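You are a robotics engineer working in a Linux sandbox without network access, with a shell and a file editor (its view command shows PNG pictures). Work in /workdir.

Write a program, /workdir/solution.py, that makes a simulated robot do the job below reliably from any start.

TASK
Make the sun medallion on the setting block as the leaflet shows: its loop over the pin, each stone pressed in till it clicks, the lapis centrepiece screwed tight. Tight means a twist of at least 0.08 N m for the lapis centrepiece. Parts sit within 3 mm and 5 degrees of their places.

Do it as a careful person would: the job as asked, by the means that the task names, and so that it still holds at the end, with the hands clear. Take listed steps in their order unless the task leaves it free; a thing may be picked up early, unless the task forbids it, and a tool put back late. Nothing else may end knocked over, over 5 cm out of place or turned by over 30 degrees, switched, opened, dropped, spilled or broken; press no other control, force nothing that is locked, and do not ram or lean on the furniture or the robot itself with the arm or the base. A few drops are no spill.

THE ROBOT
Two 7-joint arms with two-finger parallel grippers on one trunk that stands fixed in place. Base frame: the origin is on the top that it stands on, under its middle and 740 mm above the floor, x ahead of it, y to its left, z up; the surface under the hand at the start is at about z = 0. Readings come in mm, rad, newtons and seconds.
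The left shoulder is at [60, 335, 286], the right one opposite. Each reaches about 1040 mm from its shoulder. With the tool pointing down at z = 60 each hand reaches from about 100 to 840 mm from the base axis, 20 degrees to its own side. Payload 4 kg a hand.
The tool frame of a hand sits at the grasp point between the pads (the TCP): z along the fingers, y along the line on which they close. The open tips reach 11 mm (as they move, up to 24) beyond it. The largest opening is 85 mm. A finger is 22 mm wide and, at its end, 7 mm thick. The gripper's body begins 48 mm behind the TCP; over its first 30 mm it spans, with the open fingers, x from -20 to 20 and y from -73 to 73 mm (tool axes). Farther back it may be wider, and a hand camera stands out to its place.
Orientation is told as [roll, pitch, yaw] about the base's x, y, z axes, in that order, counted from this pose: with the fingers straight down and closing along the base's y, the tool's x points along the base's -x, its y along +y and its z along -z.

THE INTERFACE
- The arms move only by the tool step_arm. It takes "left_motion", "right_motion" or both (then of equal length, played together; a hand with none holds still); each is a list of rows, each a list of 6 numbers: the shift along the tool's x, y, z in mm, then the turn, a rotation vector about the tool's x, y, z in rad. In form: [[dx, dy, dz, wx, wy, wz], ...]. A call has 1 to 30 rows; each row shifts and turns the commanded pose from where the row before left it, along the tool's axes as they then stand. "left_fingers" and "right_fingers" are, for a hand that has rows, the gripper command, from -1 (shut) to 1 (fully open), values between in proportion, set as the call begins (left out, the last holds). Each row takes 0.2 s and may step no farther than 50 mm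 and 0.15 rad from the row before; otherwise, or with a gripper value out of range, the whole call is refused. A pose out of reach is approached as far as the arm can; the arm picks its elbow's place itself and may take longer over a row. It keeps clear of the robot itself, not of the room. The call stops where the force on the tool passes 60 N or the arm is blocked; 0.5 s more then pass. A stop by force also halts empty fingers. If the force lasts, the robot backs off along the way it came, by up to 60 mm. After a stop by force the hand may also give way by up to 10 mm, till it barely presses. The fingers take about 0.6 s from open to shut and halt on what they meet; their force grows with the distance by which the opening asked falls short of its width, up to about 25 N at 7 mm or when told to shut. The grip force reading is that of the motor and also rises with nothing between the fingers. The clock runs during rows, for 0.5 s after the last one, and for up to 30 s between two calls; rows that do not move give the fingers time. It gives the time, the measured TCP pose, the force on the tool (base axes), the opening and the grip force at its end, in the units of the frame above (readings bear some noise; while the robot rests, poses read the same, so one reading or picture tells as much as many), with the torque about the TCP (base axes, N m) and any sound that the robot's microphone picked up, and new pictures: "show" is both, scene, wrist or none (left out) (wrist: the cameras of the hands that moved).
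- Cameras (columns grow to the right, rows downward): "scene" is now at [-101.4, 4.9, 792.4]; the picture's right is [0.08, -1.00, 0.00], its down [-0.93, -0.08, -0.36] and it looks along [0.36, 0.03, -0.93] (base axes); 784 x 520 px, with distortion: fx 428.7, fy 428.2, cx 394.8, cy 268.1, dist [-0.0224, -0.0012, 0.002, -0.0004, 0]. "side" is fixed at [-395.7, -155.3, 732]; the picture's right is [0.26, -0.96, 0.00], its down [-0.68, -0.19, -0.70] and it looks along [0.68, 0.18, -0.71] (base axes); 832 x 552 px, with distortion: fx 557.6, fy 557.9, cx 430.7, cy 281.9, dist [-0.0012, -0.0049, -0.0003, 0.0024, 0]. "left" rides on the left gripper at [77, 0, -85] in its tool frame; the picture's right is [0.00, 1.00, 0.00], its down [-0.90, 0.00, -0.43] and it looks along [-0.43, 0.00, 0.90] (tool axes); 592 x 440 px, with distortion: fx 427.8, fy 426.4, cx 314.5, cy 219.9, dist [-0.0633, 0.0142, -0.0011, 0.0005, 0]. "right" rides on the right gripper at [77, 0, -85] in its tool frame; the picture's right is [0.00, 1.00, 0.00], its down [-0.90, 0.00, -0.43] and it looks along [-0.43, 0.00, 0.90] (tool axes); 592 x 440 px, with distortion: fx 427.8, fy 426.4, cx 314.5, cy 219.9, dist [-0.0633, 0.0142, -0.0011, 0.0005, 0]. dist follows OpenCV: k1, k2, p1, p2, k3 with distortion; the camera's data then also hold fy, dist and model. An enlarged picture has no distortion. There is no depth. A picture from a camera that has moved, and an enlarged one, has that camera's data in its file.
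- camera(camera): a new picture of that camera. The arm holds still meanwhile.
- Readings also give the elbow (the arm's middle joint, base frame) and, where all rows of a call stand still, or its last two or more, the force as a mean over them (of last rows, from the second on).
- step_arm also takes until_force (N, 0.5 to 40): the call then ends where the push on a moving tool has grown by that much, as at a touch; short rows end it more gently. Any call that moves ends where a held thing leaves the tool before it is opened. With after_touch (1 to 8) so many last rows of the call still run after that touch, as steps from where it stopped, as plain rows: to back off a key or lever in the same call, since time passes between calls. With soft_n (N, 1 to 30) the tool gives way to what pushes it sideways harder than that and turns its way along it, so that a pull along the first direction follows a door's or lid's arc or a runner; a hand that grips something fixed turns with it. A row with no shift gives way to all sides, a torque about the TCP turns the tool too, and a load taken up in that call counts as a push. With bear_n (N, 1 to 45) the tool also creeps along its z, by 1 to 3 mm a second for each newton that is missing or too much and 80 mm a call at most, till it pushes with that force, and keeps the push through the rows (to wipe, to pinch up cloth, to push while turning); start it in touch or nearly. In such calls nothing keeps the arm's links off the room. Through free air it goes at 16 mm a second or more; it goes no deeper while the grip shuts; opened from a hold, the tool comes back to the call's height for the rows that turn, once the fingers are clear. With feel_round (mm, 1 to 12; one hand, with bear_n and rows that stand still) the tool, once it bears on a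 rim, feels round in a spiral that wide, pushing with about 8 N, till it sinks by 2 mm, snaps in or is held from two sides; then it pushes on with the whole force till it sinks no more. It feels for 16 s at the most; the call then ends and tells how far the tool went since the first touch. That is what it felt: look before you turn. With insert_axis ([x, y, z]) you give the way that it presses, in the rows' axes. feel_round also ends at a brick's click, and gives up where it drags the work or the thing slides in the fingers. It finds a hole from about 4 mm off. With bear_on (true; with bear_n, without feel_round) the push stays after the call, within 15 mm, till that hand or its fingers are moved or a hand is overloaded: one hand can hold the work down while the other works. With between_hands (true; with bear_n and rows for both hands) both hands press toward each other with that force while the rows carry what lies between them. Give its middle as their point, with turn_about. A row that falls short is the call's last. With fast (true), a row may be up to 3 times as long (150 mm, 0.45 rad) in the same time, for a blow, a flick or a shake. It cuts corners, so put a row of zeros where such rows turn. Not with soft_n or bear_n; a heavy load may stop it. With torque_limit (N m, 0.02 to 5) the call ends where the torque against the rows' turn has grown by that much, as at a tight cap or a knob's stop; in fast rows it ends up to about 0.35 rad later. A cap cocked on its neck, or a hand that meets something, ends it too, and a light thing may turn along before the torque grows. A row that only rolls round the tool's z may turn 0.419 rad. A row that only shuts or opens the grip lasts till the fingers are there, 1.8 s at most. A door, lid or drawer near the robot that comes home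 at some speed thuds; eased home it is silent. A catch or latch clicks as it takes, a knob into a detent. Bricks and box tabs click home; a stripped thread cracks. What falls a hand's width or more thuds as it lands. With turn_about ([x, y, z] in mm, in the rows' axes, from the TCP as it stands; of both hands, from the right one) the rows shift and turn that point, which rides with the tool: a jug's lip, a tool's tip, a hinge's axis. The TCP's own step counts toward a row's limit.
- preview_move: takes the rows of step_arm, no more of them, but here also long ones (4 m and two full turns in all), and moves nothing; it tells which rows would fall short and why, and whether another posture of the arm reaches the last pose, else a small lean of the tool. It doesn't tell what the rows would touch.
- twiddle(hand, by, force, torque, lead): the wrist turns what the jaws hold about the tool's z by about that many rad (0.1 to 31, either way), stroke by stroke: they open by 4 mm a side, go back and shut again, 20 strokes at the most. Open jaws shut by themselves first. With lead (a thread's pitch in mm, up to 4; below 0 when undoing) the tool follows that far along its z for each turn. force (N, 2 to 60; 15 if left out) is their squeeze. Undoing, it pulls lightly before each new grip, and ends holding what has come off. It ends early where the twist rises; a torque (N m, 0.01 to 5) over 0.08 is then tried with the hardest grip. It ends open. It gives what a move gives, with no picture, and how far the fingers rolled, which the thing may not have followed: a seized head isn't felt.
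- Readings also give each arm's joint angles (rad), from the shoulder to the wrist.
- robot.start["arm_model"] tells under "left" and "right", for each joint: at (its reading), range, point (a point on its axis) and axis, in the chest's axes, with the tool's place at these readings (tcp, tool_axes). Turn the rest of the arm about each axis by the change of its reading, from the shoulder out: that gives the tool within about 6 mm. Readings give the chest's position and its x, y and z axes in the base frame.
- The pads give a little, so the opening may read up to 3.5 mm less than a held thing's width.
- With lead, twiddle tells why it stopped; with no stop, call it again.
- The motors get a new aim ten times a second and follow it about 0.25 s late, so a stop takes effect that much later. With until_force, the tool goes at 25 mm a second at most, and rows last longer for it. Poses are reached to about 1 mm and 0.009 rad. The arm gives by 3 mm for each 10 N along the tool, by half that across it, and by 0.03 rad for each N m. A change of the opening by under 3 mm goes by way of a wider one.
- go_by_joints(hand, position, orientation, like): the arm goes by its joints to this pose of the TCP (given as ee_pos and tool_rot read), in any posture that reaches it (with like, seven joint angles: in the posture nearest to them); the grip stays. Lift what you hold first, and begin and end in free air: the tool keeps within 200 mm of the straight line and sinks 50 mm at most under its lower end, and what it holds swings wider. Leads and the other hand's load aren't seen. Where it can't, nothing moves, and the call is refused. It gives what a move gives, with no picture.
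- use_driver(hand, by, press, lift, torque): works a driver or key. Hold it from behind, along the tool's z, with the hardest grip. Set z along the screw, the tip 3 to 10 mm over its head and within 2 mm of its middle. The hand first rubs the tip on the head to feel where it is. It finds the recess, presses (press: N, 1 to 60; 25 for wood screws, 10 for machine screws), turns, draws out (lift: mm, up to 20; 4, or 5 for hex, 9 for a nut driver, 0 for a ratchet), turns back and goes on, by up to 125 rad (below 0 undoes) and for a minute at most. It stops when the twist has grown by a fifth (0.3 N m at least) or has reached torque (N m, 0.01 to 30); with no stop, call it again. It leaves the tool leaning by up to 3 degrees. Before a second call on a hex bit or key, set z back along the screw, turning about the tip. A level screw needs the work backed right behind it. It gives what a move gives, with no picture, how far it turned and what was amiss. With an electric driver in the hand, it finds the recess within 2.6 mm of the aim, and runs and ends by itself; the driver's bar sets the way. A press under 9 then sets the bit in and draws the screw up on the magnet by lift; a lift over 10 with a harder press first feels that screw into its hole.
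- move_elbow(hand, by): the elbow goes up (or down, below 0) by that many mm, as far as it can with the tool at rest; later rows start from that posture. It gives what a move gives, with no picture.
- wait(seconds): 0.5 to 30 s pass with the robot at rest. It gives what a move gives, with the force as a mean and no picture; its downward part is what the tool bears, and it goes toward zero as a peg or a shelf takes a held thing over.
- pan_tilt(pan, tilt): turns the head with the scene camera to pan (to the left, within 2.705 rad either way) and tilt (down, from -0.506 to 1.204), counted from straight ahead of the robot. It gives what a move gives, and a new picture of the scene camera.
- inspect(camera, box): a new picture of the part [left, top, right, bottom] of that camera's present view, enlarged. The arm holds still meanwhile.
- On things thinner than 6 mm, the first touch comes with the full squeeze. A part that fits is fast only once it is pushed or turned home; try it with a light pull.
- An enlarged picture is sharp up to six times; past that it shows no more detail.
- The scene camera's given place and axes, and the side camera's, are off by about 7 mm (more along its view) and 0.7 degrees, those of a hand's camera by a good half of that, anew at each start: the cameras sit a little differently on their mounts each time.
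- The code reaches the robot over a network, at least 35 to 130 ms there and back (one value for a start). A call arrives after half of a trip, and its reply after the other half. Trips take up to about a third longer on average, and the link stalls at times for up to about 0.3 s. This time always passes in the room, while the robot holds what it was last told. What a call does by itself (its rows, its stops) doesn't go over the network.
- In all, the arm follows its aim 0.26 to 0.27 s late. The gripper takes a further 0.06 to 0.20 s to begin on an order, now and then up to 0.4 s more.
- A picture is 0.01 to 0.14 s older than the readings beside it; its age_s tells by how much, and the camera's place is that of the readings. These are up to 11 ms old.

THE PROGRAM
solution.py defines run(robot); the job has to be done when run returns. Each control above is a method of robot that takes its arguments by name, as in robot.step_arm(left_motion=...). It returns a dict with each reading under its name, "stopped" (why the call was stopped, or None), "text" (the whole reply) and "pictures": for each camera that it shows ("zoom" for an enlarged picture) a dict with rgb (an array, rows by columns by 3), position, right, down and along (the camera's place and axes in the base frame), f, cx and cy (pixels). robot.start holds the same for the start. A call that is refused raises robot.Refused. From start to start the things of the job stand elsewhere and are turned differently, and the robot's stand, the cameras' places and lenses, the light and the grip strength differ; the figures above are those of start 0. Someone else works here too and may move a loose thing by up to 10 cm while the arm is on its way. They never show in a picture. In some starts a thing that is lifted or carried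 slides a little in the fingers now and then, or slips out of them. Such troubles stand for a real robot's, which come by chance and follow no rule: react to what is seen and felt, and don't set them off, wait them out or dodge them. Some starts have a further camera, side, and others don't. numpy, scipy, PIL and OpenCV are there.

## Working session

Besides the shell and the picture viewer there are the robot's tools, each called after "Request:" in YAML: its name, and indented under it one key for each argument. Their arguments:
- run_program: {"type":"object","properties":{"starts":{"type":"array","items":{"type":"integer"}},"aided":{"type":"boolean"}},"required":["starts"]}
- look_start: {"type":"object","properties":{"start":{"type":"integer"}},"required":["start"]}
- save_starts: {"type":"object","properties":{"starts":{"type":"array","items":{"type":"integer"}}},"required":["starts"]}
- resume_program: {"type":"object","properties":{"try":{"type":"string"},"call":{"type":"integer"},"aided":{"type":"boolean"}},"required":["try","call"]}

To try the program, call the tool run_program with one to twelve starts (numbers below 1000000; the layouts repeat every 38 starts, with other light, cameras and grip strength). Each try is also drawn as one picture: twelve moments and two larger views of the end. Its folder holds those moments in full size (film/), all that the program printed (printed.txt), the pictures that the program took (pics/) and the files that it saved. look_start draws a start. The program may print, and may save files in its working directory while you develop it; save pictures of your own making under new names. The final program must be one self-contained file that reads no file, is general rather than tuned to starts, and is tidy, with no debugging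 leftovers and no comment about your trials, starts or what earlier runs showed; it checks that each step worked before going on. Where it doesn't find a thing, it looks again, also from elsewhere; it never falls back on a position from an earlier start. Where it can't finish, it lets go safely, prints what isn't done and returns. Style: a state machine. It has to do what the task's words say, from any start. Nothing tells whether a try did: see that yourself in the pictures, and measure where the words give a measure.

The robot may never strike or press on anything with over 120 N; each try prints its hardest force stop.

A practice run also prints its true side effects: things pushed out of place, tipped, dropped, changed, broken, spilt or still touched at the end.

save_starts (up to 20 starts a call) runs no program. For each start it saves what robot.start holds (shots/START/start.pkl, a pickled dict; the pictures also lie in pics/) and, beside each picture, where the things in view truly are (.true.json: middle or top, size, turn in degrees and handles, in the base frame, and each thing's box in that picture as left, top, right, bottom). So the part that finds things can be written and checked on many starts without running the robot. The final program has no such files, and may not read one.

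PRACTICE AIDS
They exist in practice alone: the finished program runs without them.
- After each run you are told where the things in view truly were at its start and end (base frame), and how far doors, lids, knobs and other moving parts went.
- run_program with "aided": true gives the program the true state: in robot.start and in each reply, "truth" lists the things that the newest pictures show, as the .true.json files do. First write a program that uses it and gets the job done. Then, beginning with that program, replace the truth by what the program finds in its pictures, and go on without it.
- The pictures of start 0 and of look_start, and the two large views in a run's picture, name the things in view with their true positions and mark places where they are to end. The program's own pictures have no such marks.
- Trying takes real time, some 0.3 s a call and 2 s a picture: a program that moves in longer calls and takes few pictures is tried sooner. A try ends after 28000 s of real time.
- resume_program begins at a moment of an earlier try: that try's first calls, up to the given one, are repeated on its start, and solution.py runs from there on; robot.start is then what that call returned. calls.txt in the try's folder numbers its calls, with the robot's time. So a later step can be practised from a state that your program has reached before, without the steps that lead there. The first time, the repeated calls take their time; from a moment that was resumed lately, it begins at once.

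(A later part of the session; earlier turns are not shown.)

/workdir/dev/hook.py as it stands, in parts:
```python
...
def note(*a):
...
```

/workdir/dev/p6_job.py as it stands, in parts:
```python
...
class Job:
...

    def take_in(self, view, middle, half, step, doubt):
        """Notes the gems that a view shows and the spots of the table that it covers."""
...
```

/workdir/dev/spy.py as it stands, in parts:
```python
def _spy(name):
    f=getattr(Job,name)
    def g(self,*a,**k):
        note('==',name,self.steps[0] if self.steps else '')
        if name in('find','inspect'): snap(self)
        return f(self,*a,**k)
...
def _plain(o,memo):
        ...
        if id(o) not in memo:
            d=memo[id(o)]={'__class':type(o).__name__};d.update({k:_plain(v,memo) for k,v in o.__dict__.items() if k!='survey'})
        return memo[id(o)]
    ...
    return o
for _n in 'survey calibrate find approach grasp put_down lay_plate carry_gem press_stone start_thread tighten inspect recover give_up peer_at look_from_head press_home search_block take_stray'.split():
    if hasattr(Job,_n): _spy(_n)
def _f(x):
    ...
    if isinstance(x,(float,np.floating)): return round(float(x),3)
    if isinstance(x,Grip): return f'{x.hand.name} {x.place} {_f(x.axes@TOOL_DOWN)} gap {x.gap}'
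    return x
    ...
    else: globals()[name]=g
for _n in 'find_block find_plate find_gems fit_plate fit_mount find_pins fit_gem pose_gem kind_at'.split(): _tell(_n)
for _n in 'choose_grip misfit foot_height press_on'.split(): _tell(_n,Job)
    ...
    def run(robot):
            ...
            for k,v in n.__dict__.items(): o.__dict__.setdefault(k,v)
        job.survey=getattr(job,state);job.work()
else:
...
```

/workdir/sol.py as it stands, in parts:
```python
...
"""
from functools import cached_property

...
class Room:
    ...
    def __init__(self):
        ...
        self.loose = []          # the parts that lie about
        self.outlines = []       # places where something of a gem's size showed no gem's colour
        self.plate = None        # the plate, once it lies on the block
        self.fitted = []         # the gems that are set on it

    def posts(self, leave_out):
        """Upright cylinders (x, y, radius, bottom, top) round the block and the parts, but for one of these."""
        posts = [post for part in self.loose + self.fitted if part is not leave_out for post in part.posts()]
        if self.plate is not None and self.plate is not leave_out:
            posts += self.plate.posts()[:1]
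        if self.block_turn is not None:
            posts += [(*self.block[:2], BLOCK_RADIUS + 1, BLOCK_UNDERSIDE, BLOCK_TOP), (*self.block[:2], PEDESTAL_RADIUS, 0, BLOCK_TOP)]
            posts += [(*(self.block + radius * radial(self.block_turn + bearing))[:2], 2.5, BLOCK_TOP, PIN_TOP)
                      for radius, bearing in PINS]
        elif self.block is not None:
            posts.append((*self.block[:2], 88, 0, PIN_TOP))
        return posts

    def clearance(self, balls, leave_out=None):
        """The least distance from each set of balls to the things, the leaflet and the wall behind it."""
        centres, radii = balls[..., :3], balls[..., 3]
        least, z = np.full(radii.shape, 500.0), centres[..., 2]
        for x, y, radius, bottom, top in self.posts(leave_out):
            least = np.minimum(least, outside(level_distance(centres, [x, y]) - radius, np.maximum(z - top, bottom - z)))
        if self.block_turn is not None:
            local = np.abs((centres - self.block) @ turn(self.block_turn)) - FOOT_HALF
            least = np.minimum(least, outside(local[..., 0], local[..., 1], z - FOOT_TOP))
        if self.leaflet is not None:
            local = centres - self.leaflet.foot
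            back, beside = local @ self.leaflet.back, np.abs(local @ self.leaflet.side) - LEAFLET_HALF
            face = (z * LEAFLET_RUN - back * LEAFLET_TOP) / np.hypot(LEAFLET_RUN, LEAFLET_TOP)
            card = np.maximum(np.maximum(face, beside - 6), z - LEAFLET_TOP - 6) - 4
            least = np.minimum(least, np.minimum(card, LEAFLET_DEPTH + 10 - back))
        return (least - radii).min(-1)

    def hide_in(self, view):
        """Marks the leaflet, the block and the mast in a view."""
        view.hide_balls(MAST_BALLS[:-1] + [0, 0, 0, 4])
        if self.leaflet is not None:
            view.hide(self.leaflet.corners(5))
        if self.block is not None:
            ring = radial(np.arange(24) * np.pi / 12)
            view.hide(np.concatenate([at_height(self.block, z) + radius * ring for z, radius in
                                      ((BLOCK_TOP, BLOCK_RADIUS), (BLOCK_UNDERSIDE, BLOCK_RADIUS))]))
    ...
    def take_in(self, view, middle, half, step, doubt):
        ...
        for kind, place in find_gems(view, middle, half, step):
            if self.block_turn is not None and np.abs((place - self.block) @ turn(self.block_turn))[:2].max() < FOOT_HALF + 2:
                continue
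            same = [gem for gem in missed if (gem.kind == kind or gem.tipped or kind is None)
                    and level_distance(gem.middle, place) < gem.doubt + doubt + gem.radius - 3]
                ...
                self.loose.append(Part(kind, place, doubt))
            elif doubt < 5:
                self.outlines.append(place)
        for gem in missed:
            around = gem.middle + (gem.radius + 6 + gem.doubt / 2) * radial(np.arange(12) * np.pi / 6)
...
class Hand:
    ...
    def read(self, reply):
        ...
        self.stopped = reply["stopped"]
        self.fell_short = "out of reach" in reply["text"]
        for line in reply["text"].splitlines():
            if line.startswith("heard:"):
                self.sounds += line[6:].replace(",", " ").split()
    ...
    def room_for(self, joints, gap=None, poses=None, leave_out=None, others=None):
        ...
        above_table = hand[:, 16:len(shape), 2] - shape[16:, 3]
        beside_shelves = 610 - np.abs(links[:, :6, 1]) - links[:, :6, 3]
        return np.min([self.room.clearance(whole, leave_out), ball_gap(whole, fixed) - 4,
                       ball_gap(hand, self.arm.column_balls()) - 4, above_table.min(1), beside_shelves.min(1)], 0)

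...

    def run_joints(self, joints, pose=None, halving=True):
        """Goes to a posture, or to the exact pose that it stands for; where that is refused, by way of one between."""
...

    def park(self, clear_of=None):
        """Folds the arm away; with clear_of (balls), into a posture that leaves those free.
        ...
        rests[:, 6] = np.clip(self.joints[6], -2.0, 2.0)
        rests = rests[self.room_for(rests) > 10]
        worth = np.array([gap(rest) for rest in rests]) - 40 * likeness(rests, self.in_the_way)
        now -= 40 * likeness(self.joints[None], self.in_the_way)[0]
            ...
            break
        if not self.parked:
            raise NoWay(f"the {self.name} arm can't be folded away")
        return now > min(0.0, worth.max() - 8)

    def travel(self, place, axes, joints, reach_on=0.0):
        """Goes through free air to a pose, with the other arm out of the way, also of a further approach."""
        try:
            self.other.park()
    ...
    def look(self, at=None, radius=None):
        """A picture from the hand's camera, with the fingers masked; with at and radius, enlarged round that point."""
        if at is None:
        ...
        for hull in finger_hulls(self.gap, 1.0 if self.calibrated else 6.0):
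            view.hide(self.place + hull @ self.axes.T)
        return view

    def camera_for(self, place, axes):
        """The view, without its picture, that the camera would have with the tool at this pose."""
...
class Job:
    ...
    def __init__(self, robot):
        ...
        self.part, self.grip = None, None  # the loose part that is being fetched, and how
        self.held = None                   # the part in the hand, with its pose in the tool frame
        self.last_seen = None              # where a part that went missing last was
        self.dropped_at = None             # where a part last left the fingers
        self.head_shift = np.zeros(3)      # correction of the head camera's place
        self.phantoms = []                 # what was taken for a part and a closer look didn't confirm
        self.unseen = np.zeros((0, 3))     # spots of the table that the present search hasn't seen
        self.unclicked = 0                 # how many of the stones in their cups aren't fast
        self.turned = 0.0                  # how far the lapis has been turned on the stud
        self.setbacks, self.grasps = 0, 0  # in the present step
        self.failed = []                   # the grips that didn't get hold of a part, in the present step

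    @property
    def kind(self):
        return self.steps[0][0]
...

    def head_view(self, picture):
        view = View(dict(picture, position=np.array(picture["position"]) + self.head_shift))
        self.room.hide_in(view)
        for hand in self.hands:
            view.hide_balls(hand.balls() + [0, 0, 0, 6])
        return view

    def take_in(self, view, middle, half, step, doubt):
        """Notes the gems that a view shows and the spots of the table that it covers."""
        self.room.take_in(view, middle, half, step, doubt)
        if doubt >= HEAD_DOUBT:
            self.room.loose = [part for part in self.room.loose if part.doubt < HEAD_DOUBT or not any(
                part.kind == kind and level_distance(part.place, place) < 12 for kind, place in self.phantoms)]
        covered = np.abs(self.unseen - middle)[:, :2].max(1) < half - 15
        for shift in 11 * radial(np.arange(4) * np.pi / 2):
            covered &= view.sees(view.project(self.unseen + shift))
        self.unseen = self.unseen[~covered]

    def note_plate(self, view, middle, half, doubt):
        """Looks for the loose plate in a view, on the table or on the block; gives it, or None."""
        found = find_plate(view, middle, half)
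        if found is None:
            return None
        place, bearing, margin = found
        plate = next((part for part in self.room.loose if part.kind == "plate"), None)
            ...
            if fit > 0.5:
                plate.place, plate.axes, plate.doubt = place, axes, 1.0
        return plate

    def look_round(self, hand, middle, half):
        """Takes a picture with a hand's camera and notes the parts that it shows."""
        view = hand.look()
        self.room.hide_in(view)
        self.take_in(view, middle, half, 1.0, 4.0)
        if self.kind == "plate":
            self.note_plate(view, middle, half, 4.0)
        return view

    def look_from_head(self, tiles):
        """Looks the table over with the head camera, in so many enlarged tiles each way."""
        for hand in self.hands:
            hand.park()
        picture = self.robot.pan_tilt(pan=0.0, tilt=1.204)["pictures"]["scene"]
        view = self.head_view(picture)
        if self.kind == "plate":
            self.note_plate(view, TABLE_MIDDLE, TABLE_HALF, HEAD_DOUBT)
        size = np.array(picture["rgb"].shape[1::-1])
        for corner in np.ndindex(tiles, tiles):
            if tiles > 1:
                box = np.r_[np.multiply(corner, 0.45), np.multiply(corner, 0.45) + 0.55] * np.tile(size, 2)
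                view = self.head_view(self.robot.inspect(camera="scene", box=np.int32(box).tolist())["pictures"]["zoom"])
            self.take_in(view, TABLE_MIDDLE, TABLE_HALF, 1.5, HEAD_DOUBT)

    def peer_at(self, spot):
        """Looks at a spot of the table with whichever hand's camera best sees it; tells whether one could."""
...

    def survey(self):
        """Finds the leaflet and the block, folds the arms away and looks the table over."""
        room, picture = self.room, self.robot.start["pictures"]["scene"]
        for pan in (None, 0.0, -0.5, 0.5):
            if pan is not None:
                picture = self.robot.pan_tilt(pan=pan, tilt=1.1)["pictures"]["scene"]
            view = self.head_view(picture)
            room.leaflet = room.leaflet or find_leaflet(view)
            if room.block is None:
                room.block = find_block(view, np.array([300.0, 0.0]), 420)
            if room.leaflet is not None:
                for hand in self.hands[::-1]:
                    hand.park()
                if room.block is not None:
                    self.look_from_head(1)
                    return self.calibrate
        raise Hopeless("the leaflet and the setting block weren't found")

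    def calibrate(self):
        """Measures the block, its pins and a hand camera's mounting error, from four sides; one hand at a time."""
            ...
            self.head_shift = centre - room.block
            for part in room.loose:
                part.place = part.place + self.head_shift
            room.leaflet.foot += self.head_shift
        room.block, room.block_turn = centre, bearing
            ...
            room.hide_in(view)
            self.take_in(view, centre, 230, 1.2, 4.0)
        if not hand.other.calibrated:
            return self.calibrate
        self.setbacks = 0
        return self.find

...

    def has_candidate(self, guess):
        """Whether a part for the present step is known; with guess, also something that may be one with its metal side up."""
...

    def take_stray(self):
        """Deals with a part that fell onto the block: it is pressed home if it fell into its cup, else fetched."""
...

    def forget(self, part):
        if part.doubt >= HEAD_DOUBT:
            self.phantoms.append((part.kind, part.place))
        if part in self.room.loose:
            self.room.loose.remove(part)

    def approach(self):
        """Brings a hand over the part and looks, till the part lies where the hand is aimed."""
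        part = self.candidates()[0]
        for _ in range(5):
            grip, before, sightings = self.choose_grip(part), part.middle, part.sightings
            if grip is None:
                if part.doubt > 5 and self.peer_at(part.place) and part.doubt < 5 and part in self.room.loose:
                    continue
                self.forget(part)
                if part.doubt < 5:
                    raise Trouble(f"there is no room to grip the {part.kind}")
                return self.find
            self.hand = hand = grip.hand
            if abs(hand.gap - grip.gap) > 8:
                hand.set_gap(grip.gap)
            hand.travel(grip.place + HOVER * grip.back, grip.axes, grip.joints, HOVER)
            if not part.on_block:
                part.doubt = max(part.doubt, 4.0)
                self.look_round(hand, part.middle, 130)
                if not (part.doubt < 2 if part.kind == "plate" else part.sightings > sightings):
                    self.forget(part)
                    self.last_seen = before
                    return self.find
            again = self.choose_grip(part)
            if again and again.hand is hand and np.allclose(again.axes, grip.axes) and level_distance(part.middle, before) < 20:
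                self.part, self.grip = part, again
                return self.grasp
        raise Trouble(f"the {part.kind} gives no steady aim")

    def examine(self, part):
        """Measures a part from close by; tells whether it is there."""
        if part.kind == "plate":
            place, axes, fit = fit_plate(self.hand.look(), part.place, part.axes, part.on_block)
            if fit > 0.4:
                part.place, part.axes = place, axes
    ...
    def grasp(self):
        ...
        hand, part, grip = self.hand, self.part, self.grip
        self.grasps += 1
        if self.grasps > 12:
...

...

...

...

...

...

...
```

```bash
cd /workdir && cp -r dev /tmp/dev_before_search && cat > /tmp/e.py <<'EOF'
import sys; sys.path.insert(0,'/workdir')
from ed import F
with F('p1') as f:
    f.sub('''LEAFLET_HALF, LEAFLET_RUN, LEAFLET_TOP, LEAFLET_DEPTH = 210.0, 134.0, 265.0, 193.0
''','''LEAFLET_HALF, LEAFLET_RUN, LEAFLET_TOP, LEAFLET_DEPTH = 210.0, 134.0, 265.0, 193.0

# The bench to which the block is screwed, in the block's axes (x toward the loop pin). A wall runs behind it,
# shelves stand at its left end and another bench, with things on it, at its right.
BENCH_FRONT, BENCH_BACK, BENCH_HALF = -485.0, 312.0, 600.0
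SHELVES_FRONT, NEIGHBOUR_TOP = -170.0, 300.0
''')
    f.sub('''def chain(start''','''def grid(spans, step, ways):
    """Shifts along these directions, by up to the spans."""
    marks = [np.arange(-(span // step), span // step + 1) * step for span in spans]
    return np.stack(np.meshgrid(*marks), -1).reshape(-1, len(spans)) @ ways


def chain(start''')
with F('p3') as f:
    f.cut('def grid(spans','def fit_gem(','')
with F('p2') as f:
    f.cut('def find_leaflet(view):','def find_block(','''def fit_leaflet(views, block, guess=None):
    """Fits the bright face of the card that stands behind the block; None if nothing like it is in view."""
    papers = []
    for view in views:
        red, blue, bright = tint(cv2.GaussianBlur(view.rgb, (0, 0), 1.0), view.grey)
        papers.append(np.clip(bright / 0.25, 0, 1) * (np.hypot(red, blue) < 0.17))
    slope = np.hypot(LEAFLET_RUN, LEAFLET_TOP)

    def paper_share(poses, inset):
        """How much paper shows on a line this far inside the card's border. A pose is (back, aside, facing)."""
        across, up = np.linspace(-1, 1, 24) * (LEAFLET_HALF - inset), np.linspace(inset, slope - inset, 10)
        spots = np.array([(a, up[0]) for a in across] + [(a, u) for a in across[[0, -1]] for u in up])
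        back, side = radial(poses[:, 2])[:, None], radial(poses[:, 2] + np.pi / 2)[:, None]
        points = (at_height(block, 0.0) + back * poses[:, None, :1] + side * (poses[:, None, 1:2] + spots[:, :1])
                  + (back * LEAFLET_RUN + UP * LEAFLET_TOP) * spots[:, 1:] / slope)
        total, count = 0.0, 6.0
        for view, paper in zip(views, papers):
            pixels = view.project(points)
            seen = view.sees(pixels)
            total, count = total + (sample(paper, pixels) * seen).sum(1), count + seen.sum(1)
        return total / count

    if guess is None:
        best, stages = np.array([130.0, 0.0, 0.0]), [((70, 210, 400), 17.0), ((20, 20, 30), 5.0)]
    else:
        best, stages = np.r_[((guess.foot - block) @ turn(guess.facing))[:2], guess.facing], [((25, 25, 25), 6.0)]
    for spans, step in stages + [((6, 6, 6), 1.9)]:
        shifts = grid(spans, step, np.diag([1.0, 1.0, 1 / 300]))
        values = np.mean([paper_share(best + shifts, inset) - paper_share(best + shifts, -inset)
                          for inset in (1.1 * step, 2.2 * step)[:1 + (step < 10)]], 0)
        best = best + shifts[np.argmax(values - 1e-4 * np.abs(shifts[:, 1]))]
    return Leaflet(block + turn(best[2]) @ [*best[:2], 0.0], best[2]) if values.max() > 0.3 else None


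''')
EOF
python3 /tmp/e.py; cat > t35.py <<'EOF'
import mk,lg,pickle,glob,sys,time,re
from sol import *
from t32 import true_leaflet
from t34 import job_at
from t20 import view
np.set_printoptions(precision=1,suppress=True,linewidth=200)
def err(l,s):
    if l is None: return 'None'
    t=true_leaflet(s);return f"{(l.foot-t.foot)@t.back:5.1f} {(l.foot-t.foot)@t.side:5.1f} {np.degrees(l.facing-t.facing):4.1f}"
for d in sorted(glob.glob('runs/02[134]_start*')):
    r,s=map(int,re.findall(r'\d+',d));L=lg.load(f'{r}:{s}')
    call=min(int(f.split('job')[1][:-4]) for f in glob.glob(d+'/job*.pkl'));job=job_at(r,s,call);room=job.room
    i=[k for k,l in enumerate(L) if l['tag']!='head'][0]-1
    v=View(L[i]['picture'])
    for h in job.hands: v.hide_balls(arm_balls(h.arm,h.rests()[0],85)+[0,0,0,6])
    v.hide_balls(MAST_BALLS[:-1])
    t0=time.time();b=find_block(v,np.array([300.,0]),420);l=fit_leaflet([v],b);t1=time.time()-t0
    out=f'{r}:{s} raw {err(l,s)}'
    l.foot+=room.block-b;out+=f' | shifted {err(l,s)}'
    room.leaflet=None
    for h in job.hands:
        V=[view(dict(x,mount=h.mount)) for x in L[i+1:i+9] if x['tag']=='look_at_block' and x['hand']==h.name]
        for v in V: room.hide_in(v)
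        t0=time.time();out+=f' | {h.name[0]} {err(fit_leaflet(V,room.block,l),s)}'
    print(out,f'{t1:.1f}s {time.time()-t0:.1f}s',flush=True)
EOF
python3 t35.py
```

```text
21:0 raw  -2.3   5.8 -1.1 | shifted   2.7   2.8 -1.1 | l   6.4  -3.3 -1.1 | r   6.6  -3.6 -0.3 0.3s 0.1s
21:19 raw   5.1 -10.2 -0.4 | shifted   7.4  -2.5 -0.4 | l   4.5  -5.5 -0.0 | r   3.9  -2.9  0.3 0.2s 0.1s
21:20 raw  10.5   4.8 -1.4 | shifted  10.5  -0.8 -1.4 | l   4.5   6.6 -0.6 | r   4.3   0.4  0.6 0.2s 0.1s
21:27 raw  21.3  10.6 -0.2 | shifted   8.6   2.9 -0.2 | l   4.5   5.0 -0.3 | r   4.6  -6.7  0.9 0.3s 0.1s
21:3 raw   1.4  -5.3  0.6 | shifted   4.8   3.9  0.6 | l   5.3  -2.5  0.2 | r   5.1  -2.3  0.6 0.3s 0.1s
21:34 raw   0.9   2.6 -0.5 | shifted   7.2   2.8 -0.5 | l   4.9   1.9 -0.9 | r   3.8  -8.2  0.2 0.2s 0.2s
23:0 raw  -2.6   6.0 -1.1 | shifted   4.7   0.7 -1.1 | l   6.6  -3.3 -1.0 | r   7.0  -6.7  0.1 0.2s 0.1s
23:17 raw  28.5  -3.2 -1.4 | shifted  11.8  -1.7 -1.4 | l   4.4  14.7 -0.2 | r   3.2  -7.0  0.9 0.3s 0.2s
23:21 raw  16.4  -5.9  0.2 | shifted  10.1   0.9  0.2 | l   4.0   0.5 -0.2 | r   2.2   5.4  0.7 0.3s 0.2s
23:24 raw  20.6  -6.4 -0.0 | shifted  10.8  -1.6 -0.0 | l   5.6   3.1 -0.8 | r   4.8  10.3 -0.1 0.3s 0.2s
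23:25 raw  -0.0   0.0  0.2 | shifted   3.5   1.1  0.2 | l   4.3  -7.5 -1.3 | r   5.3  -0.6 -0.5 0.2s 0.1s
23:35 raw  -5.0   6.0  0.3 | shifted   5.8   2.6  0.3 | l   5.5  -4.5 -0.4 | r   5.8  -3.3  0.3 0.3s 0.2s
23:6 raw  31.4  24.8 -1.2 | shifted  10.4  -1.1 -1.2 | l   4.7   9.9  0.4 | r   4.5  -9.8  0.3 0.3s 0.2s
23:8 raw   5.4  -2.4 -0.9 | shifted   8.5  -2.3 -0.9 | l   4.9   2.2 -0.5 | r   3.7 -22.1  0.2 0.3s 0.2s
24:0 raw  -2.3   5.8 -1.1 | shifted   2.7   2.9 -1.1 | l   6.5  -1.3 -1.1 | r   6.7  -5.7 -0.3 0.2s 0.2s
24:11 raw  19.2 -11.0 -0.3 | shifted   9.6  -0.2 -0.3 | l   3.6  -2.2 -0.4 | r   5.4  17.4 -1.5 0.2s 0.1s
24:12 raw  18.1   8.3 -0.2 | shifted   8.9   2.0 -0.2 | l None | r   3.7   0.7  0.2 0.2s 0.1s
24:13 raw  -3.4   6.0  0.4 | shifted   7.0   0.5  0.4 | l   6.1   1.2 -0.3 | r   5.2   5.1  0.8 0.2s 0.2s
24:14 raw   1.7   4.0 -0.5 | shifted   8.0   3.2 -0.5 | l   3.9   3.0 -0.5 | r   4.3   6.1 -0.1 0.4s 0.3s
24:15 raw  -0.6  -7.7  0.0 | shifted   6.5  -2.6  0.0 | l   4.6   9.1  0.0 | r   4.3   1.9  0.4 0.4s 0.3s
24:16 raw   8.7   1.8 -0.6 | shifted  10.7   1.5 -0.6 | l   4.2   0.9 -1.0 | r   6.7  15.6 -0.6 0.4s 0.2s
24:25 raw  -0.0   0.0  0.2 | shifted   3.4   1.2  0.2 | l   4.7  14.0 -1.3 | r   5.1  -4.3 -0.5 0.3s 0.2s
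24:5 raw   8.6   1.8 -0.6 | shifted   6.7   1.6 -0.6 | l   4.4   3.7  0.5 | r   2.6   1.8 -0.5 0.3s 0.3s
24:7 raw  -0.9   5.7  0.3 | shifted   8.4   3.5  0.3 | l   4.5   4.2 -0.5 | r   4.2  -1.3 -0.1 0.3s 0.2s
24:8 raw   5.4  -2.4 -0.9 | shifted   8.5  -2.3 -0.9 | l   4.8   4.2 -0.5 | r   3.7 -20.3  0.3 0.3s 0.2s
24:9 raw   0.2  -2.5 -0.7 | shifted   6.2   2.7 -0.7 | l   6.3   8.9 -0.8 | r   4.3  15.0  0.4 0.3s 0.2s
```

```bash
cd /workdir && cat > /tmp/e.py <<'EOF'
import sys; sys.path.insert(0,'/workdir')
from ed import F
with F('p1') as f:
    f.sub('''LEAFLET_DEPTH = 210.0, 134.0, 265.0, 193.0
''','''LEAFLET_DEPTH = 210.0, 134.0, 265.0, 193.0
LEAFLET_LIP = 7.0   # how far the card's foot stands out before its bright face
''')
    f.sub('from functools import cached_property','from functools import cached_property, partial')
with F('p2') as f:
    f.cut('def fit_leaflet(','def find_block(','''def find_leaflet(view, block):
    """Fits the bright face of the card that stands behind the block; None if nothing like it is in view."""
    red, blue, bright = tint(cv2.GaussianBlur(view.rgb, (0, 0), 1.0), view.grey)
    paper = np.clip(bright / 0.25, 0, 1) * (np.hypot(red, blue) < 0.17)
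    slope = np.hypot(LEAFLET_RUN, LEAFLET_TOP)

    def paper_share(poses, inset):
        """How much paper shows on a line this far inside the card's border. A pose is (back, aside, facing)."""
        across, up = np.linspace(-1, 1, 24) * (LEAFLET_HALF - inset), np.linspace(inset, slope - inset, 10)
        spots = np.array([(a, up[0]) for a in across] + [(a, u) for a in across[[0, -1]] for u in up])
        back, side = radial(poses[:, 2])[:, None], radial(poses[:, 2] + np.pi / 2)[:, None]
        pixels = view.project(at_height(block, 0.0) + back * poses[:, None, :1] + side * (poses[:, None, 1:2] + spots[:, :1])
                              + (back * LEAFLET_RUN + UP * LEAFLET_TOP) * spots[:, 1:] / slope)
        seen = view.sees(pixels)
        return (sample(paper, pixels) * seen).sum(1) / (seen.sum(1) + 6)

    best = np.array([130.0, 0.0, 0.0])
    for spans, step, insets in (((70, 210, 400), 17.0, [19]), ((20, 20, 30), 5.0, [5, 11]), ((6, 6, 6), 1.9, [2, 4])):
        poses = best + grid(spans, step, np.diag([1.0, 1.0, 1 / 300]))
        values = np.mean([paper_share(poses, inset) - paper_share(poses, -inset) for inset in insets], 0)
        best = poses[values.argmax()]
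    back, aside, facing = best
    return Leaflet(block + turn(facing) @ [back - LEAFLET_LIP, aside, 0.0], facing) if values.max() > 0.3 else None


''')
with F('p5') as f:
    f.sub('''        self.fitted = []         # the gems that are set on it

''','''        self.fitted = []         # the gems that are set on it
        self.bumped = False      # whether an arm met something since the leaflet was last seen

    def on_bench_axes(self, points):
        """The coordinates of points in the block's axes; till its pins are measured, the leaflet gives its turn."""
        facing = self.leaflet.facing if self.block_turn is None else self.block_turn
        return np.moveaxis((points - at_height(self.block, 0.0)) @ turn(facing), -1, 0)

    def on_bench(self, points):
        """Whether points lie over the bare top of the bench."""
        x, y, _ = self.on_bench_axes(points)
        return (x > BENCH_FRONT + 8) & (x < BENCH_BACK - 8) & (np.abs(y) < BENCH_HALF - 15) & (
            np.maximum(np.abs(x), np.abs(y)) > FOOT_HALF + 2)

''')
    f.cut('    def clearance(self, balls','    def hide_in(','''    def clearance(self, balls, leave_out=None):
        """The least distance from each set of balls to the things, the leaflet and what stands round the bench."""
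        centres, radii = balls[..., :3], balls[..., 3]
        if self.leaflet is None:
            return np.full(radii.shape[:-1], 500.0)
        x, y, z = self.on_bench_axes(centres)
        local = centres - self.leaflet.foot
        face = (z * LEAFLET_RUN - local @ self.leaflet.back * LEAFLET_TOP) / np.hypot(LEAFLET_RUN, LEAFLET_TOP)
        beside = np.abs(local @ self.leaflet.side) - LEAFLET_HALF
        gaps = [np.max([face, beside - 4, z - LEAFLET_TOP - 6], 0) - 4, BENCH_BACK - x,
                outside(BENCH_HALF - y, SHELVES_FRONT - x), outside(y + BENCH_HALF + 20, z - NEIGHBOUR_TOP),
                outside(np.abs(x) - FOOT_HALF, np.abs(y) - FOOT_HALF, z - FOOT_TOP)]
        gaps += [outside(level_distance(centres, post) - post[2], np.maximum(z - post[4], post[3] - z))
                 for post in self.posts(leave_out)]
        return (np.min(gaps, 0) - radii).min(-1)

''')
    f.sub('''        elif self.block is not None:
            posts.append(''','''        else:
            posts.append(''')
    f.cut('    def hide_in(','    def take_in(','''    def hide_in(self, view):
        """Marks the leaflet and the block in a view."""
        ring = radial(np.arange(24) * np.pi / 12)
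        view.hide(self.leaflet.corners(6))
        for radius, heights in ((BLOCK_RADIUS, (BLOCK_UNDERSIDE, BLOCK_TOP)), (PEDESTAL_RADIUS + 2, (0, BLOCK_UNDERSIDE))):
            view.hide(np.concatenate([at_height(self.block, z) + radius * ring for z in heights]))

''')
    f.sub('''            if self.block_turn is not None and np.abs((place - self.block) @ turn(self.block_turn))[:2].max() < FOOT_HALF + 2:
                continue
''','''            if not self.on_bench(place):
                continue
''')
    f.sub('''            elif doubt < 5:
                self.outlines.append(place)
''','''            else:
                self.outlines.append(Part(None, place, doubt))
''')
    f.sub('''        self.outlines = []       # places where something of a gem's size showed no gem's colour
''','''        self.outlines = []       # things of a gem's size that showed no gem's colour
''')
    f.sub('''        beside_shelves = 610 - np.abs(links[:, :6, 1]) - links[:, :6, 3]
''','')
    f.sub(''', above_table.min(1), beside_shelves.min(1)], 0)''',''', above_table.min(1)], 0)''')
    f.sub('''        self.fell_short = "out of reach" in reply["text"]
''','''        self.fell_short = "out of reach" in reply["text"]
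        self.bumped = "leant on" in reply["text"] or "blocked" in reply["text"] or np.linalg.norm(self.force) > 8
''')
    f.cut('    def run_joints(self','    def park(self','''    def call_joints(self, joints, pose=None):
        """Goes to a posture, or to the exact pose that it stands for."""
        place, axes = pose or [part[0] for part in self.arm.forward(joints)[:2]]
        angles = Rotation.from_matrix(axes @ TOOL_DOWN).as_euler("xyz")
        self.read(self.robot.go_by_joints(hand=self.name, position=place.tolist(), orientation=angles.tolist(),
                                          like=joints.tolist()))
        self.aim, self.aim_axes = (self.place, self.axes) if self.stopped else (place, axes)

    def run_joints(self, joints, pose=None, halving=True):
        """Goes to a posture; where that is refused, by way of one between. Where the arm meets something, it goes back."""
        before = self.joints
        try:
            self.call_joints(joints, pose)
        except self.robot.Refused as refusal:
            if not halving or np.abs(joints - before).max() < 0.4:
                raise NoWay(f"the {self.name} arm can't go there: {refusal}")
            self.run_joints((before + joints) / 2, None, False)
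            self.run_joints(joints, pose, False)
            return
        if self.bumped:
            self.room.bumped = True
            self.refused += [self.joints, joints]
            self.call_joints(before)
            raise NoWay(f"the {self.name} arm met something")
        if self.stopped:
            raise Trouble(f"the {self.name} arm was stopped: {self.stopped}")

    def draw_in(self):
        """Draws the hand up and toward its shoulder, which is safe before the room is known."""
        toward = unit(at_height(self.place - self.arm.shoulder, 0.0))
        self.move(at_height(self.arm.shoulder + 230 * toward, max(self.place[2], 430.0)), step=40.0)

''')
    f.sub('''        if not self.parked:
            raise NoWay(f"the {self.name} arm can't be folded away")
        return now > min(0.0, worth.max() - 8)
''','''        if not self.parked:
            # The robot keeps its arms apart by itself, and more exactly than the balls do.
            for joints in self.route(rests[worth.argmax()]):
                self.run_joints(joints)
            self.parked, now = True, worth.max()
        return now > min(0.0, worth.max() - 8)
''')
    f.sub('''        rests = rests[self.room_for(rests) > 10]
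''','''        room = self.room_for(rests)
        rests = rests[room >= min(10.0, room.max())]
''')
    f.sub('''            view.hide(self.place + hull @ self.axes.T)
''','''            view.hide(self.place + hull @ self.axes.T)
        links = self.arm.link_balls(self.arm.forward(self.joints)[2])[0]
        view.hide_balls(np.r_[MAST_BALLS, self.arm.column_balls(), links[:8], self.other.balls()] + [0, 0, 0, 5])
''')
    f.sub('with the fingers masked; with at','with the robot masked; with at')
EOF
python3 /tmp/e.py; grep -n "leaflet\b" dev/p6_job.py
```

```text
170:        """Finds the leaflet and the block, folds the arms away and looks the table over."""
176:            room.leaflet = room.leaflet or find_leaflet(view)
179:            if room.leaflet is not None:
185:        raise Hopeless("the leaflet and the setting block weren't found")
214:            room.leaflet.foot += self.head_shift
491:        spots = spots[(free > 30) & (spots[:, 0] > 120 + part.radius) & ((room.leaflet.foot - spots) @ room.leaflet.back > 90)]
517:    # ------------------------------------------------------------------------ the leaflet's steps
```

```bash
cd /workdir && cat > /tmp/e.py <<'EOF'
import sys; sys.path.insert(0,'/workdir')
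from ed import F
with F('p6') as f:
    f.cut('        self.last_seen = None ','        self.setbacks, self.grasps = 0, 0  # in','''        self.head_shift = np.zeros(3)      # correction of the head camera's place
        self.unclicked = 0                 # how many of the stones in their cups aren't fast
        self.trail = None                  # points near which a missing part should lie
        self.falls = {}                    # for each kind of part that left the fingers, the way along which it did
        self.others = 0                    # how many of its kind were known when a part went missing
        self.first_looks = []              # the searches that are made at once for it
        self.searches = []                 # the searches that are left for the present step, if no part is known
        self.unseen = np.zeros((0, 3))     # spots of the bench that the present search hasn't seen
        self.phantoms = []                 # what was taken for a part and a closer look didn't confirm
''')
    f.sub('''        self.setbacks, self.grasps = 0, 0  # in the present step
''','''        self.setbacks, self.trips = 0, 0   # in the present step
''')
    f.cut('    def head_view(self','    def note_plate(','''    def head_view(self, picture):
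        """A view from the head, with the robot masked."""
        view = View(dict(picture, position=np.array(picture["position"]) + self.head_shift))
        view.hide_balls(np.concatenate([MAST_BALLS[:-1]] + [hand.balls() for hand in self.hands]) + [0, 0, 0, 6])
        return view

    def take_in(self, view, middle, half, step, doubt):
        """Notes the loose parts that a view shows and the spots of the bench that it covers."""
        room = self.room
        room.hide_in(view)
        room.take_in(view, middle, half, step, doubt)
        room.loose = [part for part in room.loose if not self.refuted(part)]
        covered = np.abs(self.unseen - middle)[:, :2].max(1) < half - 15
        for shift in 11 * radial(np.arange(4) * np.pi / 2):
            covered &= view.sees(view.project(self.unseen + shift))
        self.unseen = self.unseen[~covered]

    def refuted(self, part):
        """Whether the like of it was looked for there in vain: once for a glimpse from afar, else twice."""
        vain = sum(part.kind == other.kind and level_distance(part.place, other.place) < 12 for other in self.phantoms)
        return vain >= (1 if part.doubt >= HEAD_DOUBT or part.kind is None else 2)

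''')
    f.sub('''"""Looks for the loose plate in a view, on the table or on the block; gives it, or None."""
        found = find_plate(view, middle, half)
        if found is None:
            return None
''','''"""Looks for the loose plate in a view of the bench."""
        found = find_plate(view, middle, half) if self.kind == "plate" else None
        if found is None or not self.room.on_bench(found[0]):
            return
''')
    f.sub('''plate.doubt = place, axes, 1.0
        return plate
''','''plate.doubt = place, axes, 1.0
''')
    f.cut('        view = hand.look()\n        self.room.hide_in(view)\n        self.take_in(view, middle, half, 1.0','    def peer_at(','''        view = hand.look()
        self.take_in(view, middle, half, 1.0, 4.0)
        self.note_plate(view, middle, half, 4.0)

    def look_from_head(self, enlarged):
        """Looks the bench over with the head camera; if enlarged, in four tiles."""
        room = self.room
        for hand in self.hands:
            hand.park()
        picture = self.robot.pan_tilt(pan=0.0, tilt=1.204)["pictures"]["scene"]
        view = self.head_view(picture)
        room.leaflet, room.bumped = find_leaflet(view, room.block) or room.leaflet, False
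        self.take_in(view, TABLE_MIDDLE, TABLE_HALF, 1.5, HEAD_DOUBT)
        self.note_plate(view, TABLE_MIDDLE, TABLE_HALF, HEAD_DOUBT)
        for corner in 0.45 * np.array(list(np.ndindex(2, 2))) if enlarged else []:
            box = np.r_[corner, corner + 0.55] * np.tile(picture["rgb"].shape[1::-1], 2)
            view = self.head_view(self.robot.inspect(camera="scene", box=np.int32(box).tolist())["pictures"]["zoom"])
            self.take_in(view, TABLE_MIDDLE, TABLE_HALF, 1.5, HEAD_DOUBT)

''')
    f.cut('    def survey(self):','    def calibrate(self):','''    def survey(self):
        """Finds the block and the leaflet, folds the arms away and looks the bench over."""
        room = self.room
        for hand in self.hands:
            if not hand.parked:
                hand.draw_in()
        for pan in (0.0, -0.5, 0.5):
            view = self.head_view(self.robot.pan_tilt(pan=pan, tilt=1.15)["pictures"]["scene"])
            room.block = find_block(view, np.array([300.0, 0.0]), 420)
            room.leaflet = None if room.block is None else find_leaflet(view, room.block)
            if room.leaflet is not None:
                self.look_from_head(False)
                return self.calibrate
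        raise Hopeless("the setting block and the leaflet weren't found")

''')
    f.sub('''            for part in room.loose:
                part.place = part.place + self.head_shift
''','''            for part in room.loose + room.outlines:
                part.place = part.place + self.head_shift
''')
    f.sub('''            room.hide_in(view)
            self.take_in(view, centre, 230, 1.2, 4.0)
        if not hand.other.calibrated:
            return self.calibrate
        self.setbacks = 0
        return self.find

    # ------------------------------------------------------------------------ fetching a part
''','''            self.take_in(view, centre, 230, 1.2, 4.0)
        return self.next_step() if hand.other.calibrated else self.calibrate

    # ------------------------------------------------------------------------ searching for a part
''')
    f.cut('    def has_candidate(self','    def take_stray(self):','''    def bench_spots(self):
        """Spots all over the bench where a gem could lie."""
        spots = at_height(self.room.block, 8.0) + grid((500, 580), 20.0, turn(self.room.block_turn).T[:2])
        balls = np.c_[spots, np.zeros(len(spots))][:, None]
        fixed = np.concatenate([MAST_BALLS] + [hand.arm.column_balls() for hand in self.hands])
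        return spots[self.room.on_bench(spots) & (self.room.clearance(balls) > 4) & (ball_gap(balls, fixed) > 4)]

    def plan_searches(self):
        """Lists the searches for the present step's part, the most promising first."""
        fell = self.kind in self.falls
        self.trail, self.first_looks, self.unseen = self.falls.get(self.kind, self.room.block[None]), [], self.bench_spots()
        guesses, sweeps = [partial(self.guess, 200.0)] * 3 * fell, [partial(self.sweep, np.inf)] * 14
        self.searches = [*guesses, self.search_from_head, *guesses, *sweeps, self.search_block,
                         *[partial(self.guess, np.inf)] * 6, self.search_anew, *sweeps, *sweeps, self.search_from_head]

    def miss(self, *trail, fell=False):
        """Sets out to look for a part that went missing, or fell, along these points."""
        trail = np.concatenate([np.linspace(a, b, 8) for a, b in zip(trail, trail[1:] + trail[-1:])])
        if fell:
            self.falls[self.kind], self.room.outlines = trail, []
            self.plan_searches()
        self.trail, self.others, self.unseen = trail, len(self.candidates()), self.bench_spots()
        self.first_looks = [partial(self.sweep, 120.0)] * 4
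        if fell and level_distance(trail, self.room.block).min() < BLOCK_RADIUS + 25:
            self.first_looks.insert(0, self.search_block)

    def find(self):
        """Goes on to fetch a part for the present step, or to the next search for one."""
        if self.room.bumped:
            self.look_from_head(False)
        parts = self.candidates()
        if self.first_looks and len(parts) <= self.others:
            return self.first_looks.pop(0)
        self.first_looks = []
        if parts:
            return self.take_stray if parts[0].on_block else self.approach
        if self.searches:
            return self.searches.pop(0)
        raise Hopeless(f"no {self.kind} was found")

    def search_from_head(self):
        self.look_from_head(True)
        return self.find

    def search_anew(self):
        self.unseen, self.phantoms = self.bench_spots(), []
        return self.find

    def sweep(self, reach):
        """Looks with a hand at the likeliest unseen patch of the bench within this distance from the trail."""
        away = level_distance(self.unseen[:, None], self.trail).min(1)
        spots, away = self.unseen[away < reach], away[away < reach]
        if len(spots):
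            spot = spots[np.argmax((level_distance(spots[:, None], spots) < 90).sum(1) ** 0.5 * np.exp(-away / 200))]
            radius = 15 if self.peer_at(at_height(spot, 0.0)) else 60
            self.unseen = self.unseen[level_distance(self.unseen, spot) > radius]
        return self.find

    def guess(self, reach):
        """Takes the colourless thing nearest to where the gem fell for that gem, lying with its metal side up."""
        room, trail = self.room, self.falls.get(self.kind, self.trail)
        things = room.outlines + [part for part in room.loose if part.kind == "howlite" and not part.examined]
        things = [(level_distance(trail, thing.place).min() + thing.doubt, Part(None, thing.place, thing.doubt)) for thing in things]
        things = [(away, thing) for away, thing in things if away < reach and not self.refuted(thing)]
        if things and self.kind != "plate":
            thing = min(things, key=lambda pair: pair[0])[1]
            self.phantoms.append(thing)
            room.loose = [part for part in room.loose if part.kind != "howlite" or level_distance(part.place, thing.place) > 15]
            room.loose.append(Part(self.kind, thing.place, max(thing.doubt, 6.0)))
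            room.loose[-1].tipped = True
        return self.find

    def search_block(self):
        """Looks for a part that fell onto the block."""
        return self.find

    # ------------------------------------------------------------------------ fetching a part

''')
    f.cut('    def forget(self, part):','    def examine(self','''    def forget(self, part):
        """Gives up a part that isn't where it was thought to be, and sets out to look round there."""
        self.phantoms.append(part)
        if part in self.room.loose:
            self.room.loose.remove(part)
        self.miss(part.middle)
        if part.on_block:
            self.first_looks.insert(0, self.search_block)

    def approach(self):
        """Brings a hand over the part and looks, till the part lies where the hand is aimed."""
        part = self.candidates()[0]
        self.trips += 1
        if self.trips > 30:
            raise Hopeless(f"the {part.kind} can't be brought to its place")
        for _ in range(5):
            grip, before, sightings = self.choose_grip(part), part.middle, part.sightings
            if grip is None:
                if part.doubt > 3 and not part.on_block and self.peer_at(part.place) and part in self.room.loose:
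                    if self.choose_grip(part) is not None:
                        continue
                self.forget(part)
                raise Trouble(f"there is no room to grip the {part.kind}")
            self.hand = hand = grip.hand
            if abs(hand.gap - grip.gap) > 8:
                hand.set_gap(grip.gap)
            hand.travel(grip.place + HOVER * grip.back, grip.axes, grip.joints, HOVER)
            if not part.on_block:
                part.doubt = max(part.doubt, 4.0)
                self.look_round(hand, part.middle, 130)
                if not (part.doubt < 2 if part.kind == "plate" else part.sightings > sightings):
                    self.forget(part)
                    return self.find
            again = self.choose_grip(part)
            if again and again.hand is hand and np.allclose(again.axes, grip.axes) and level_distance(part.middle, before) < 20:
                self.part, self.grip = part, again
                return self.grasp
        raise Trouble(f"the {part.kind} gives no steady aim")

''')
    f.sub('''        self.grasps += 1
        if self.grasps > 12:
            raise Hopeless(f"the {part.kind} can't be brought to its place")
''','')
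    f.sub('''            self.forget(part)
            self.last_seen = middle
''','''            self.forget(part)
''')
    f.sub('''            self.last_seen = part.middle
            hand.set_gap(grip.gap)
''','''            self.miss(part.middle, fell=part.on_block)
            hand.set_gap(grip.gap)
''')
    f.sub('''        self.failed.pop()
        self.hold(part, part.place, part.axes)
''','''        self.failed.pop()
        self.hold(part, part.place, part.axes)
        self.check_hold()
''')
    f.sub('''            raise Trouble(f"the {self.held.kind} left the fingers")
''','''            raise Trouble(f"the {self.held.kind} left the fingers")
        self.last_held_at = self.held_pose()[0]
''')
    f.sub('''        self.held = None                   # the part in the hand, with its pose in the tool frame
''','''        self.held = None                   # the part in the hand, with its pose in the tool frame
        self.last_held_at = None           # where it was when the fingers last showed it
''')
    f.sub('''        spots = spots[(free > 30) & (spots[:, 0] > 120 + part.radius) & ((room.leaflet.foot - spots) @ room.leaflet.back > 90)]
''','''        before_leaflet = (room.leaflet.foot - spots) @ room.leaflet.back > 90
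        spots = spots[(free > 30) & (spots[:, 0] > 120 + part.radius) & before_leaflet & room.on_bench(spots)]
''')
    f.cut('    def step_done(self):','    def measure_held_plate','''    def step_done(self):
        self.steps.pop(0)
        return self.next_step()

    def next_step(self):
        """Forgets what went wrong in the last step."""
        self.setbacks, self.trips, self.failed = 0, 0, []
        for hand in self.hands:
            hand.refused, hand.in_the_way = [], []
        if self.steps:
            self.plan_searches()
        return self.press_home

''')
    f.sub('''            room.plate, self.last_seen = None, room.block
''','''            room.plate = None
            self.miss(room.block, fell=True)
''')
    f.sub('''        self.turned = 0.0
        self.twiddle(2''','''        self.twiddle(2''')
    f.sub('''        self.turned += reply["fingers rolled"]
''','')
    f.sub('''        reply = self.robot.twiddle(hand=hand.name, by=by, force=20.0, torque=TIGHT_TORQUE, lead=lead)
        hand.read(reply)
''','''        hand.read(self.robot.twiddle(hand=hand.name, by=by, force=20.0, torque=TIGHT_TORQUE, lead=lead))
''')
    f.cut('    def tighten(self):','    def inspect(self):','''    def turning_place(self):
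        """The TCP's place for turning the lapis, with the fingertips above the stones."""
        return at_height(self.room.plate.place, BLOCK_TOP + SEAT_FLOOR + 16.5 + tip_reach(28))

    def tighten(self):
        """Screws the lapis down till it takes the torque, and feels that it is down."""
        hand = self.hand
        for _ in range(3):
            hand.move(self.turning_place(), rest=2)
            if self.twiddle(20.0, 0.2):
                hand.go(hand.aim + 45 * UP, step=11.0)
                if self.press_on(self.room.fitted[-1], 0.0) > 2.0:
                    raise Trouble("the lapis sticks before it is down")
                return self.step_done()
        raise Trouble("the lapis doesn't come tight")

    def unscrew(self):
        """Takes the lapis off the stud, so that it can be set anew."""
        hand, lapis = self.hand, self.room.fitted[-1]
        hand.set_gap(lapis.width + 10)
        place, axes = self.turning_place() + 2 * UP, np.array([tool_axes(yaw) for yaw in YAWS])
        joints, clear = hand.try_poses(np.tile(place, (len(axes), 1)), axes, [40, 0], None, lapis)
        best = np.argmax(np.where(clear > LEAST_ROOM, -np.abs(joints[:, 6] + hand.arm.side), -np.inf))
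        hand.travel(place + 40 * UP, axes[best], joints[best], 40.0)
        if not hand.lower(place, 4.0):
            self.twiddle(-24.0, -1.0)
            hand.set_gap(0.0)
        self.room.fitted.pop()
        self.hold(lapis, hand.place - (self.turning_place() - lapis.place), np.eye(3))
        self.last_held_at = lapis.step = self.room.block
        hand.move(hand.aim + 30 * UP, until_force=3.0)
        return self.recover

''')
    f.sub('''            self.last_seen = self.dropped_at = room.block
''','''            self.miss(room.block, fell=True)
''')
    f.sub('''        if self.steps and self.kind == "lapis" and len(self.room.fitted) > len(SEATS):
            return self.tighten
''','''        if self.steps and self.kind == "lapis" and any(gem.kind == "lapis" for gem in self.room.fitted):
            self.rise()
            return self.unscrew
''')
    f.sub('''                self.last_seen = self.dropped_at = self.release().middle
                self.room.outlines = []
''','''                self.miss(self.last_held_at, self.release().middle, fell=True)
''')
    f.sub("self.last_held_at = lapis.step = self.room.block","self.last_held_at = self.room.block")
with F('spy') as f:
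    f.sub("if k!='survey'}","if k not in('survey','searches','first_looks')}")
    f.sub("search_block take_stray'","search_block take_stray unscrew sweep guess'")
    f.sub("if name in('find','inspect'): snap(self)","if name in('find','inspect') and CALLS[0] not in SNAPS: snap(self);SNAPS.add(CALLS[0])")
    f.sub("def _spy(name):","SNAPS=set()\ndef _spy(name):")
    f.sub("note('==',name,self.steps[0] if self.steps else '')","name in('press_home','find','sweep','guess') or note('==',name,self.steps[0] if self.steps else '',*a)")
    f.sub("        job.survey=getattr","        job.room.outlines=[o for o in job.room.outlines if isinstance(o,Part)];job.phantoms=[o for o in job.phantoms if isinstance(o,Part)]\n        if job.steps: job.plan_searches()\n        job.survey=getattr")
    f.sub("'find_block find_plate","'find_leaflet find_block find_plate")
    f.sub("    if isinstance(x,Grip)","    if isinstance(x,Leaflet): return f'{x.foot} {np.degrees(x.facing):.1f}'\n    if isinstance(x,Grip)")
EOF
python3 /tmp/e.py; python3 mk.py dev; grep -n "last_seen\|dropped_at\|grasps\|has_candidate\|table_spots" dev/p*.py; python3 -m pyflakes sol.py; cat dev/x1.py
```

```text
def shoot(job,P,kind,h):
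    A=h.aim_axes;r=32 if kind=='lapis' else 24
    for dy,z in((0,109),(70,109),(-70,109),(0,60 if kind=='lapis' else 52)):
        pl=at_height(P,z+(P[2]>30)*50)+dy*A[:,1];q,c=h.try_poses(pl,A,[0])
        if c[0]<6: continue
        try: h.travel(pl,A,q[0])
        except NoWay: continue
        h.settle()
        if (dy,z)==(0,109): h.look();LOG[-1]['tag']='full';LOG[-1]['gem']=(kind,P)
        h.look(P,r);LOG[-1]['gem']=(kind,P)
    h.go(h.aim+50*UP)
def drops(job):
    rng=np.random.default_rng(int(job.room.block[0]*10))
    for kind in ('howlite','howlite','lapis','carnelian','amethyst','turquoise','howlite','lapis'):
        try:
            job.steps=[(kind,22.5)];job.room.plate=Part('plate',job.room.block,0.)
            c=[p for p in job.candidates() if p.sightings>1 or p.doubt>5]
            if not c: continue
            st=job.find
            while st.__name__ in('find','approach','grasp'): st=st()
            h=job.hand;job.room.plate=None
            h.go(at_height(h.aim,rng.uniform(100,130)))
            yaw=np.arctan2(-h.aim_axes[0,1],h.aim_axes[1,1])
            for lean in (rng.uniform(0.7,1.15),0.5,0.2):
                A=tool_axes(yaw,lean);q,c=h.try_poses(h.aim,A,[0])
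                if c[0]>15: break
            h.travel(h.aim,A,q[0]);at=job.held_pose()[0];job.let_go(20);h.settle()
            job.peer_at(at_height(at,0));h=job.hand
            T=[t for t in Proxy.truth if t['name'].startswith(kind)];P=np.array(min(T,key=lambda t:level_distance(t['centre'],at))['centre'])
            say('dropped',kind,'lean',lean,'from',at,'to',P,'rolled',level_distance(P,at))
            job.room.loose=[p for p in job.room.loose if level_distance(p.place,P)>12]
            shoot(job,P,kind,h)
            if P[2]<7.6 or 9.6<P[2]<10.4 and kind=='lapis': job.room.loose.append(Part(kind,at_height(P,0),2.))
        except Exception as e: say('fail',kind,repr(e));job.rise()
def run(robot):
    job=Job(robot);pickle.dump(dict(robot.start),open('first.pkl','wb'));st=job.survey
    while st.__name__!='find': st=st()
    drops(job)
python3.13: No module named pyflakes
```

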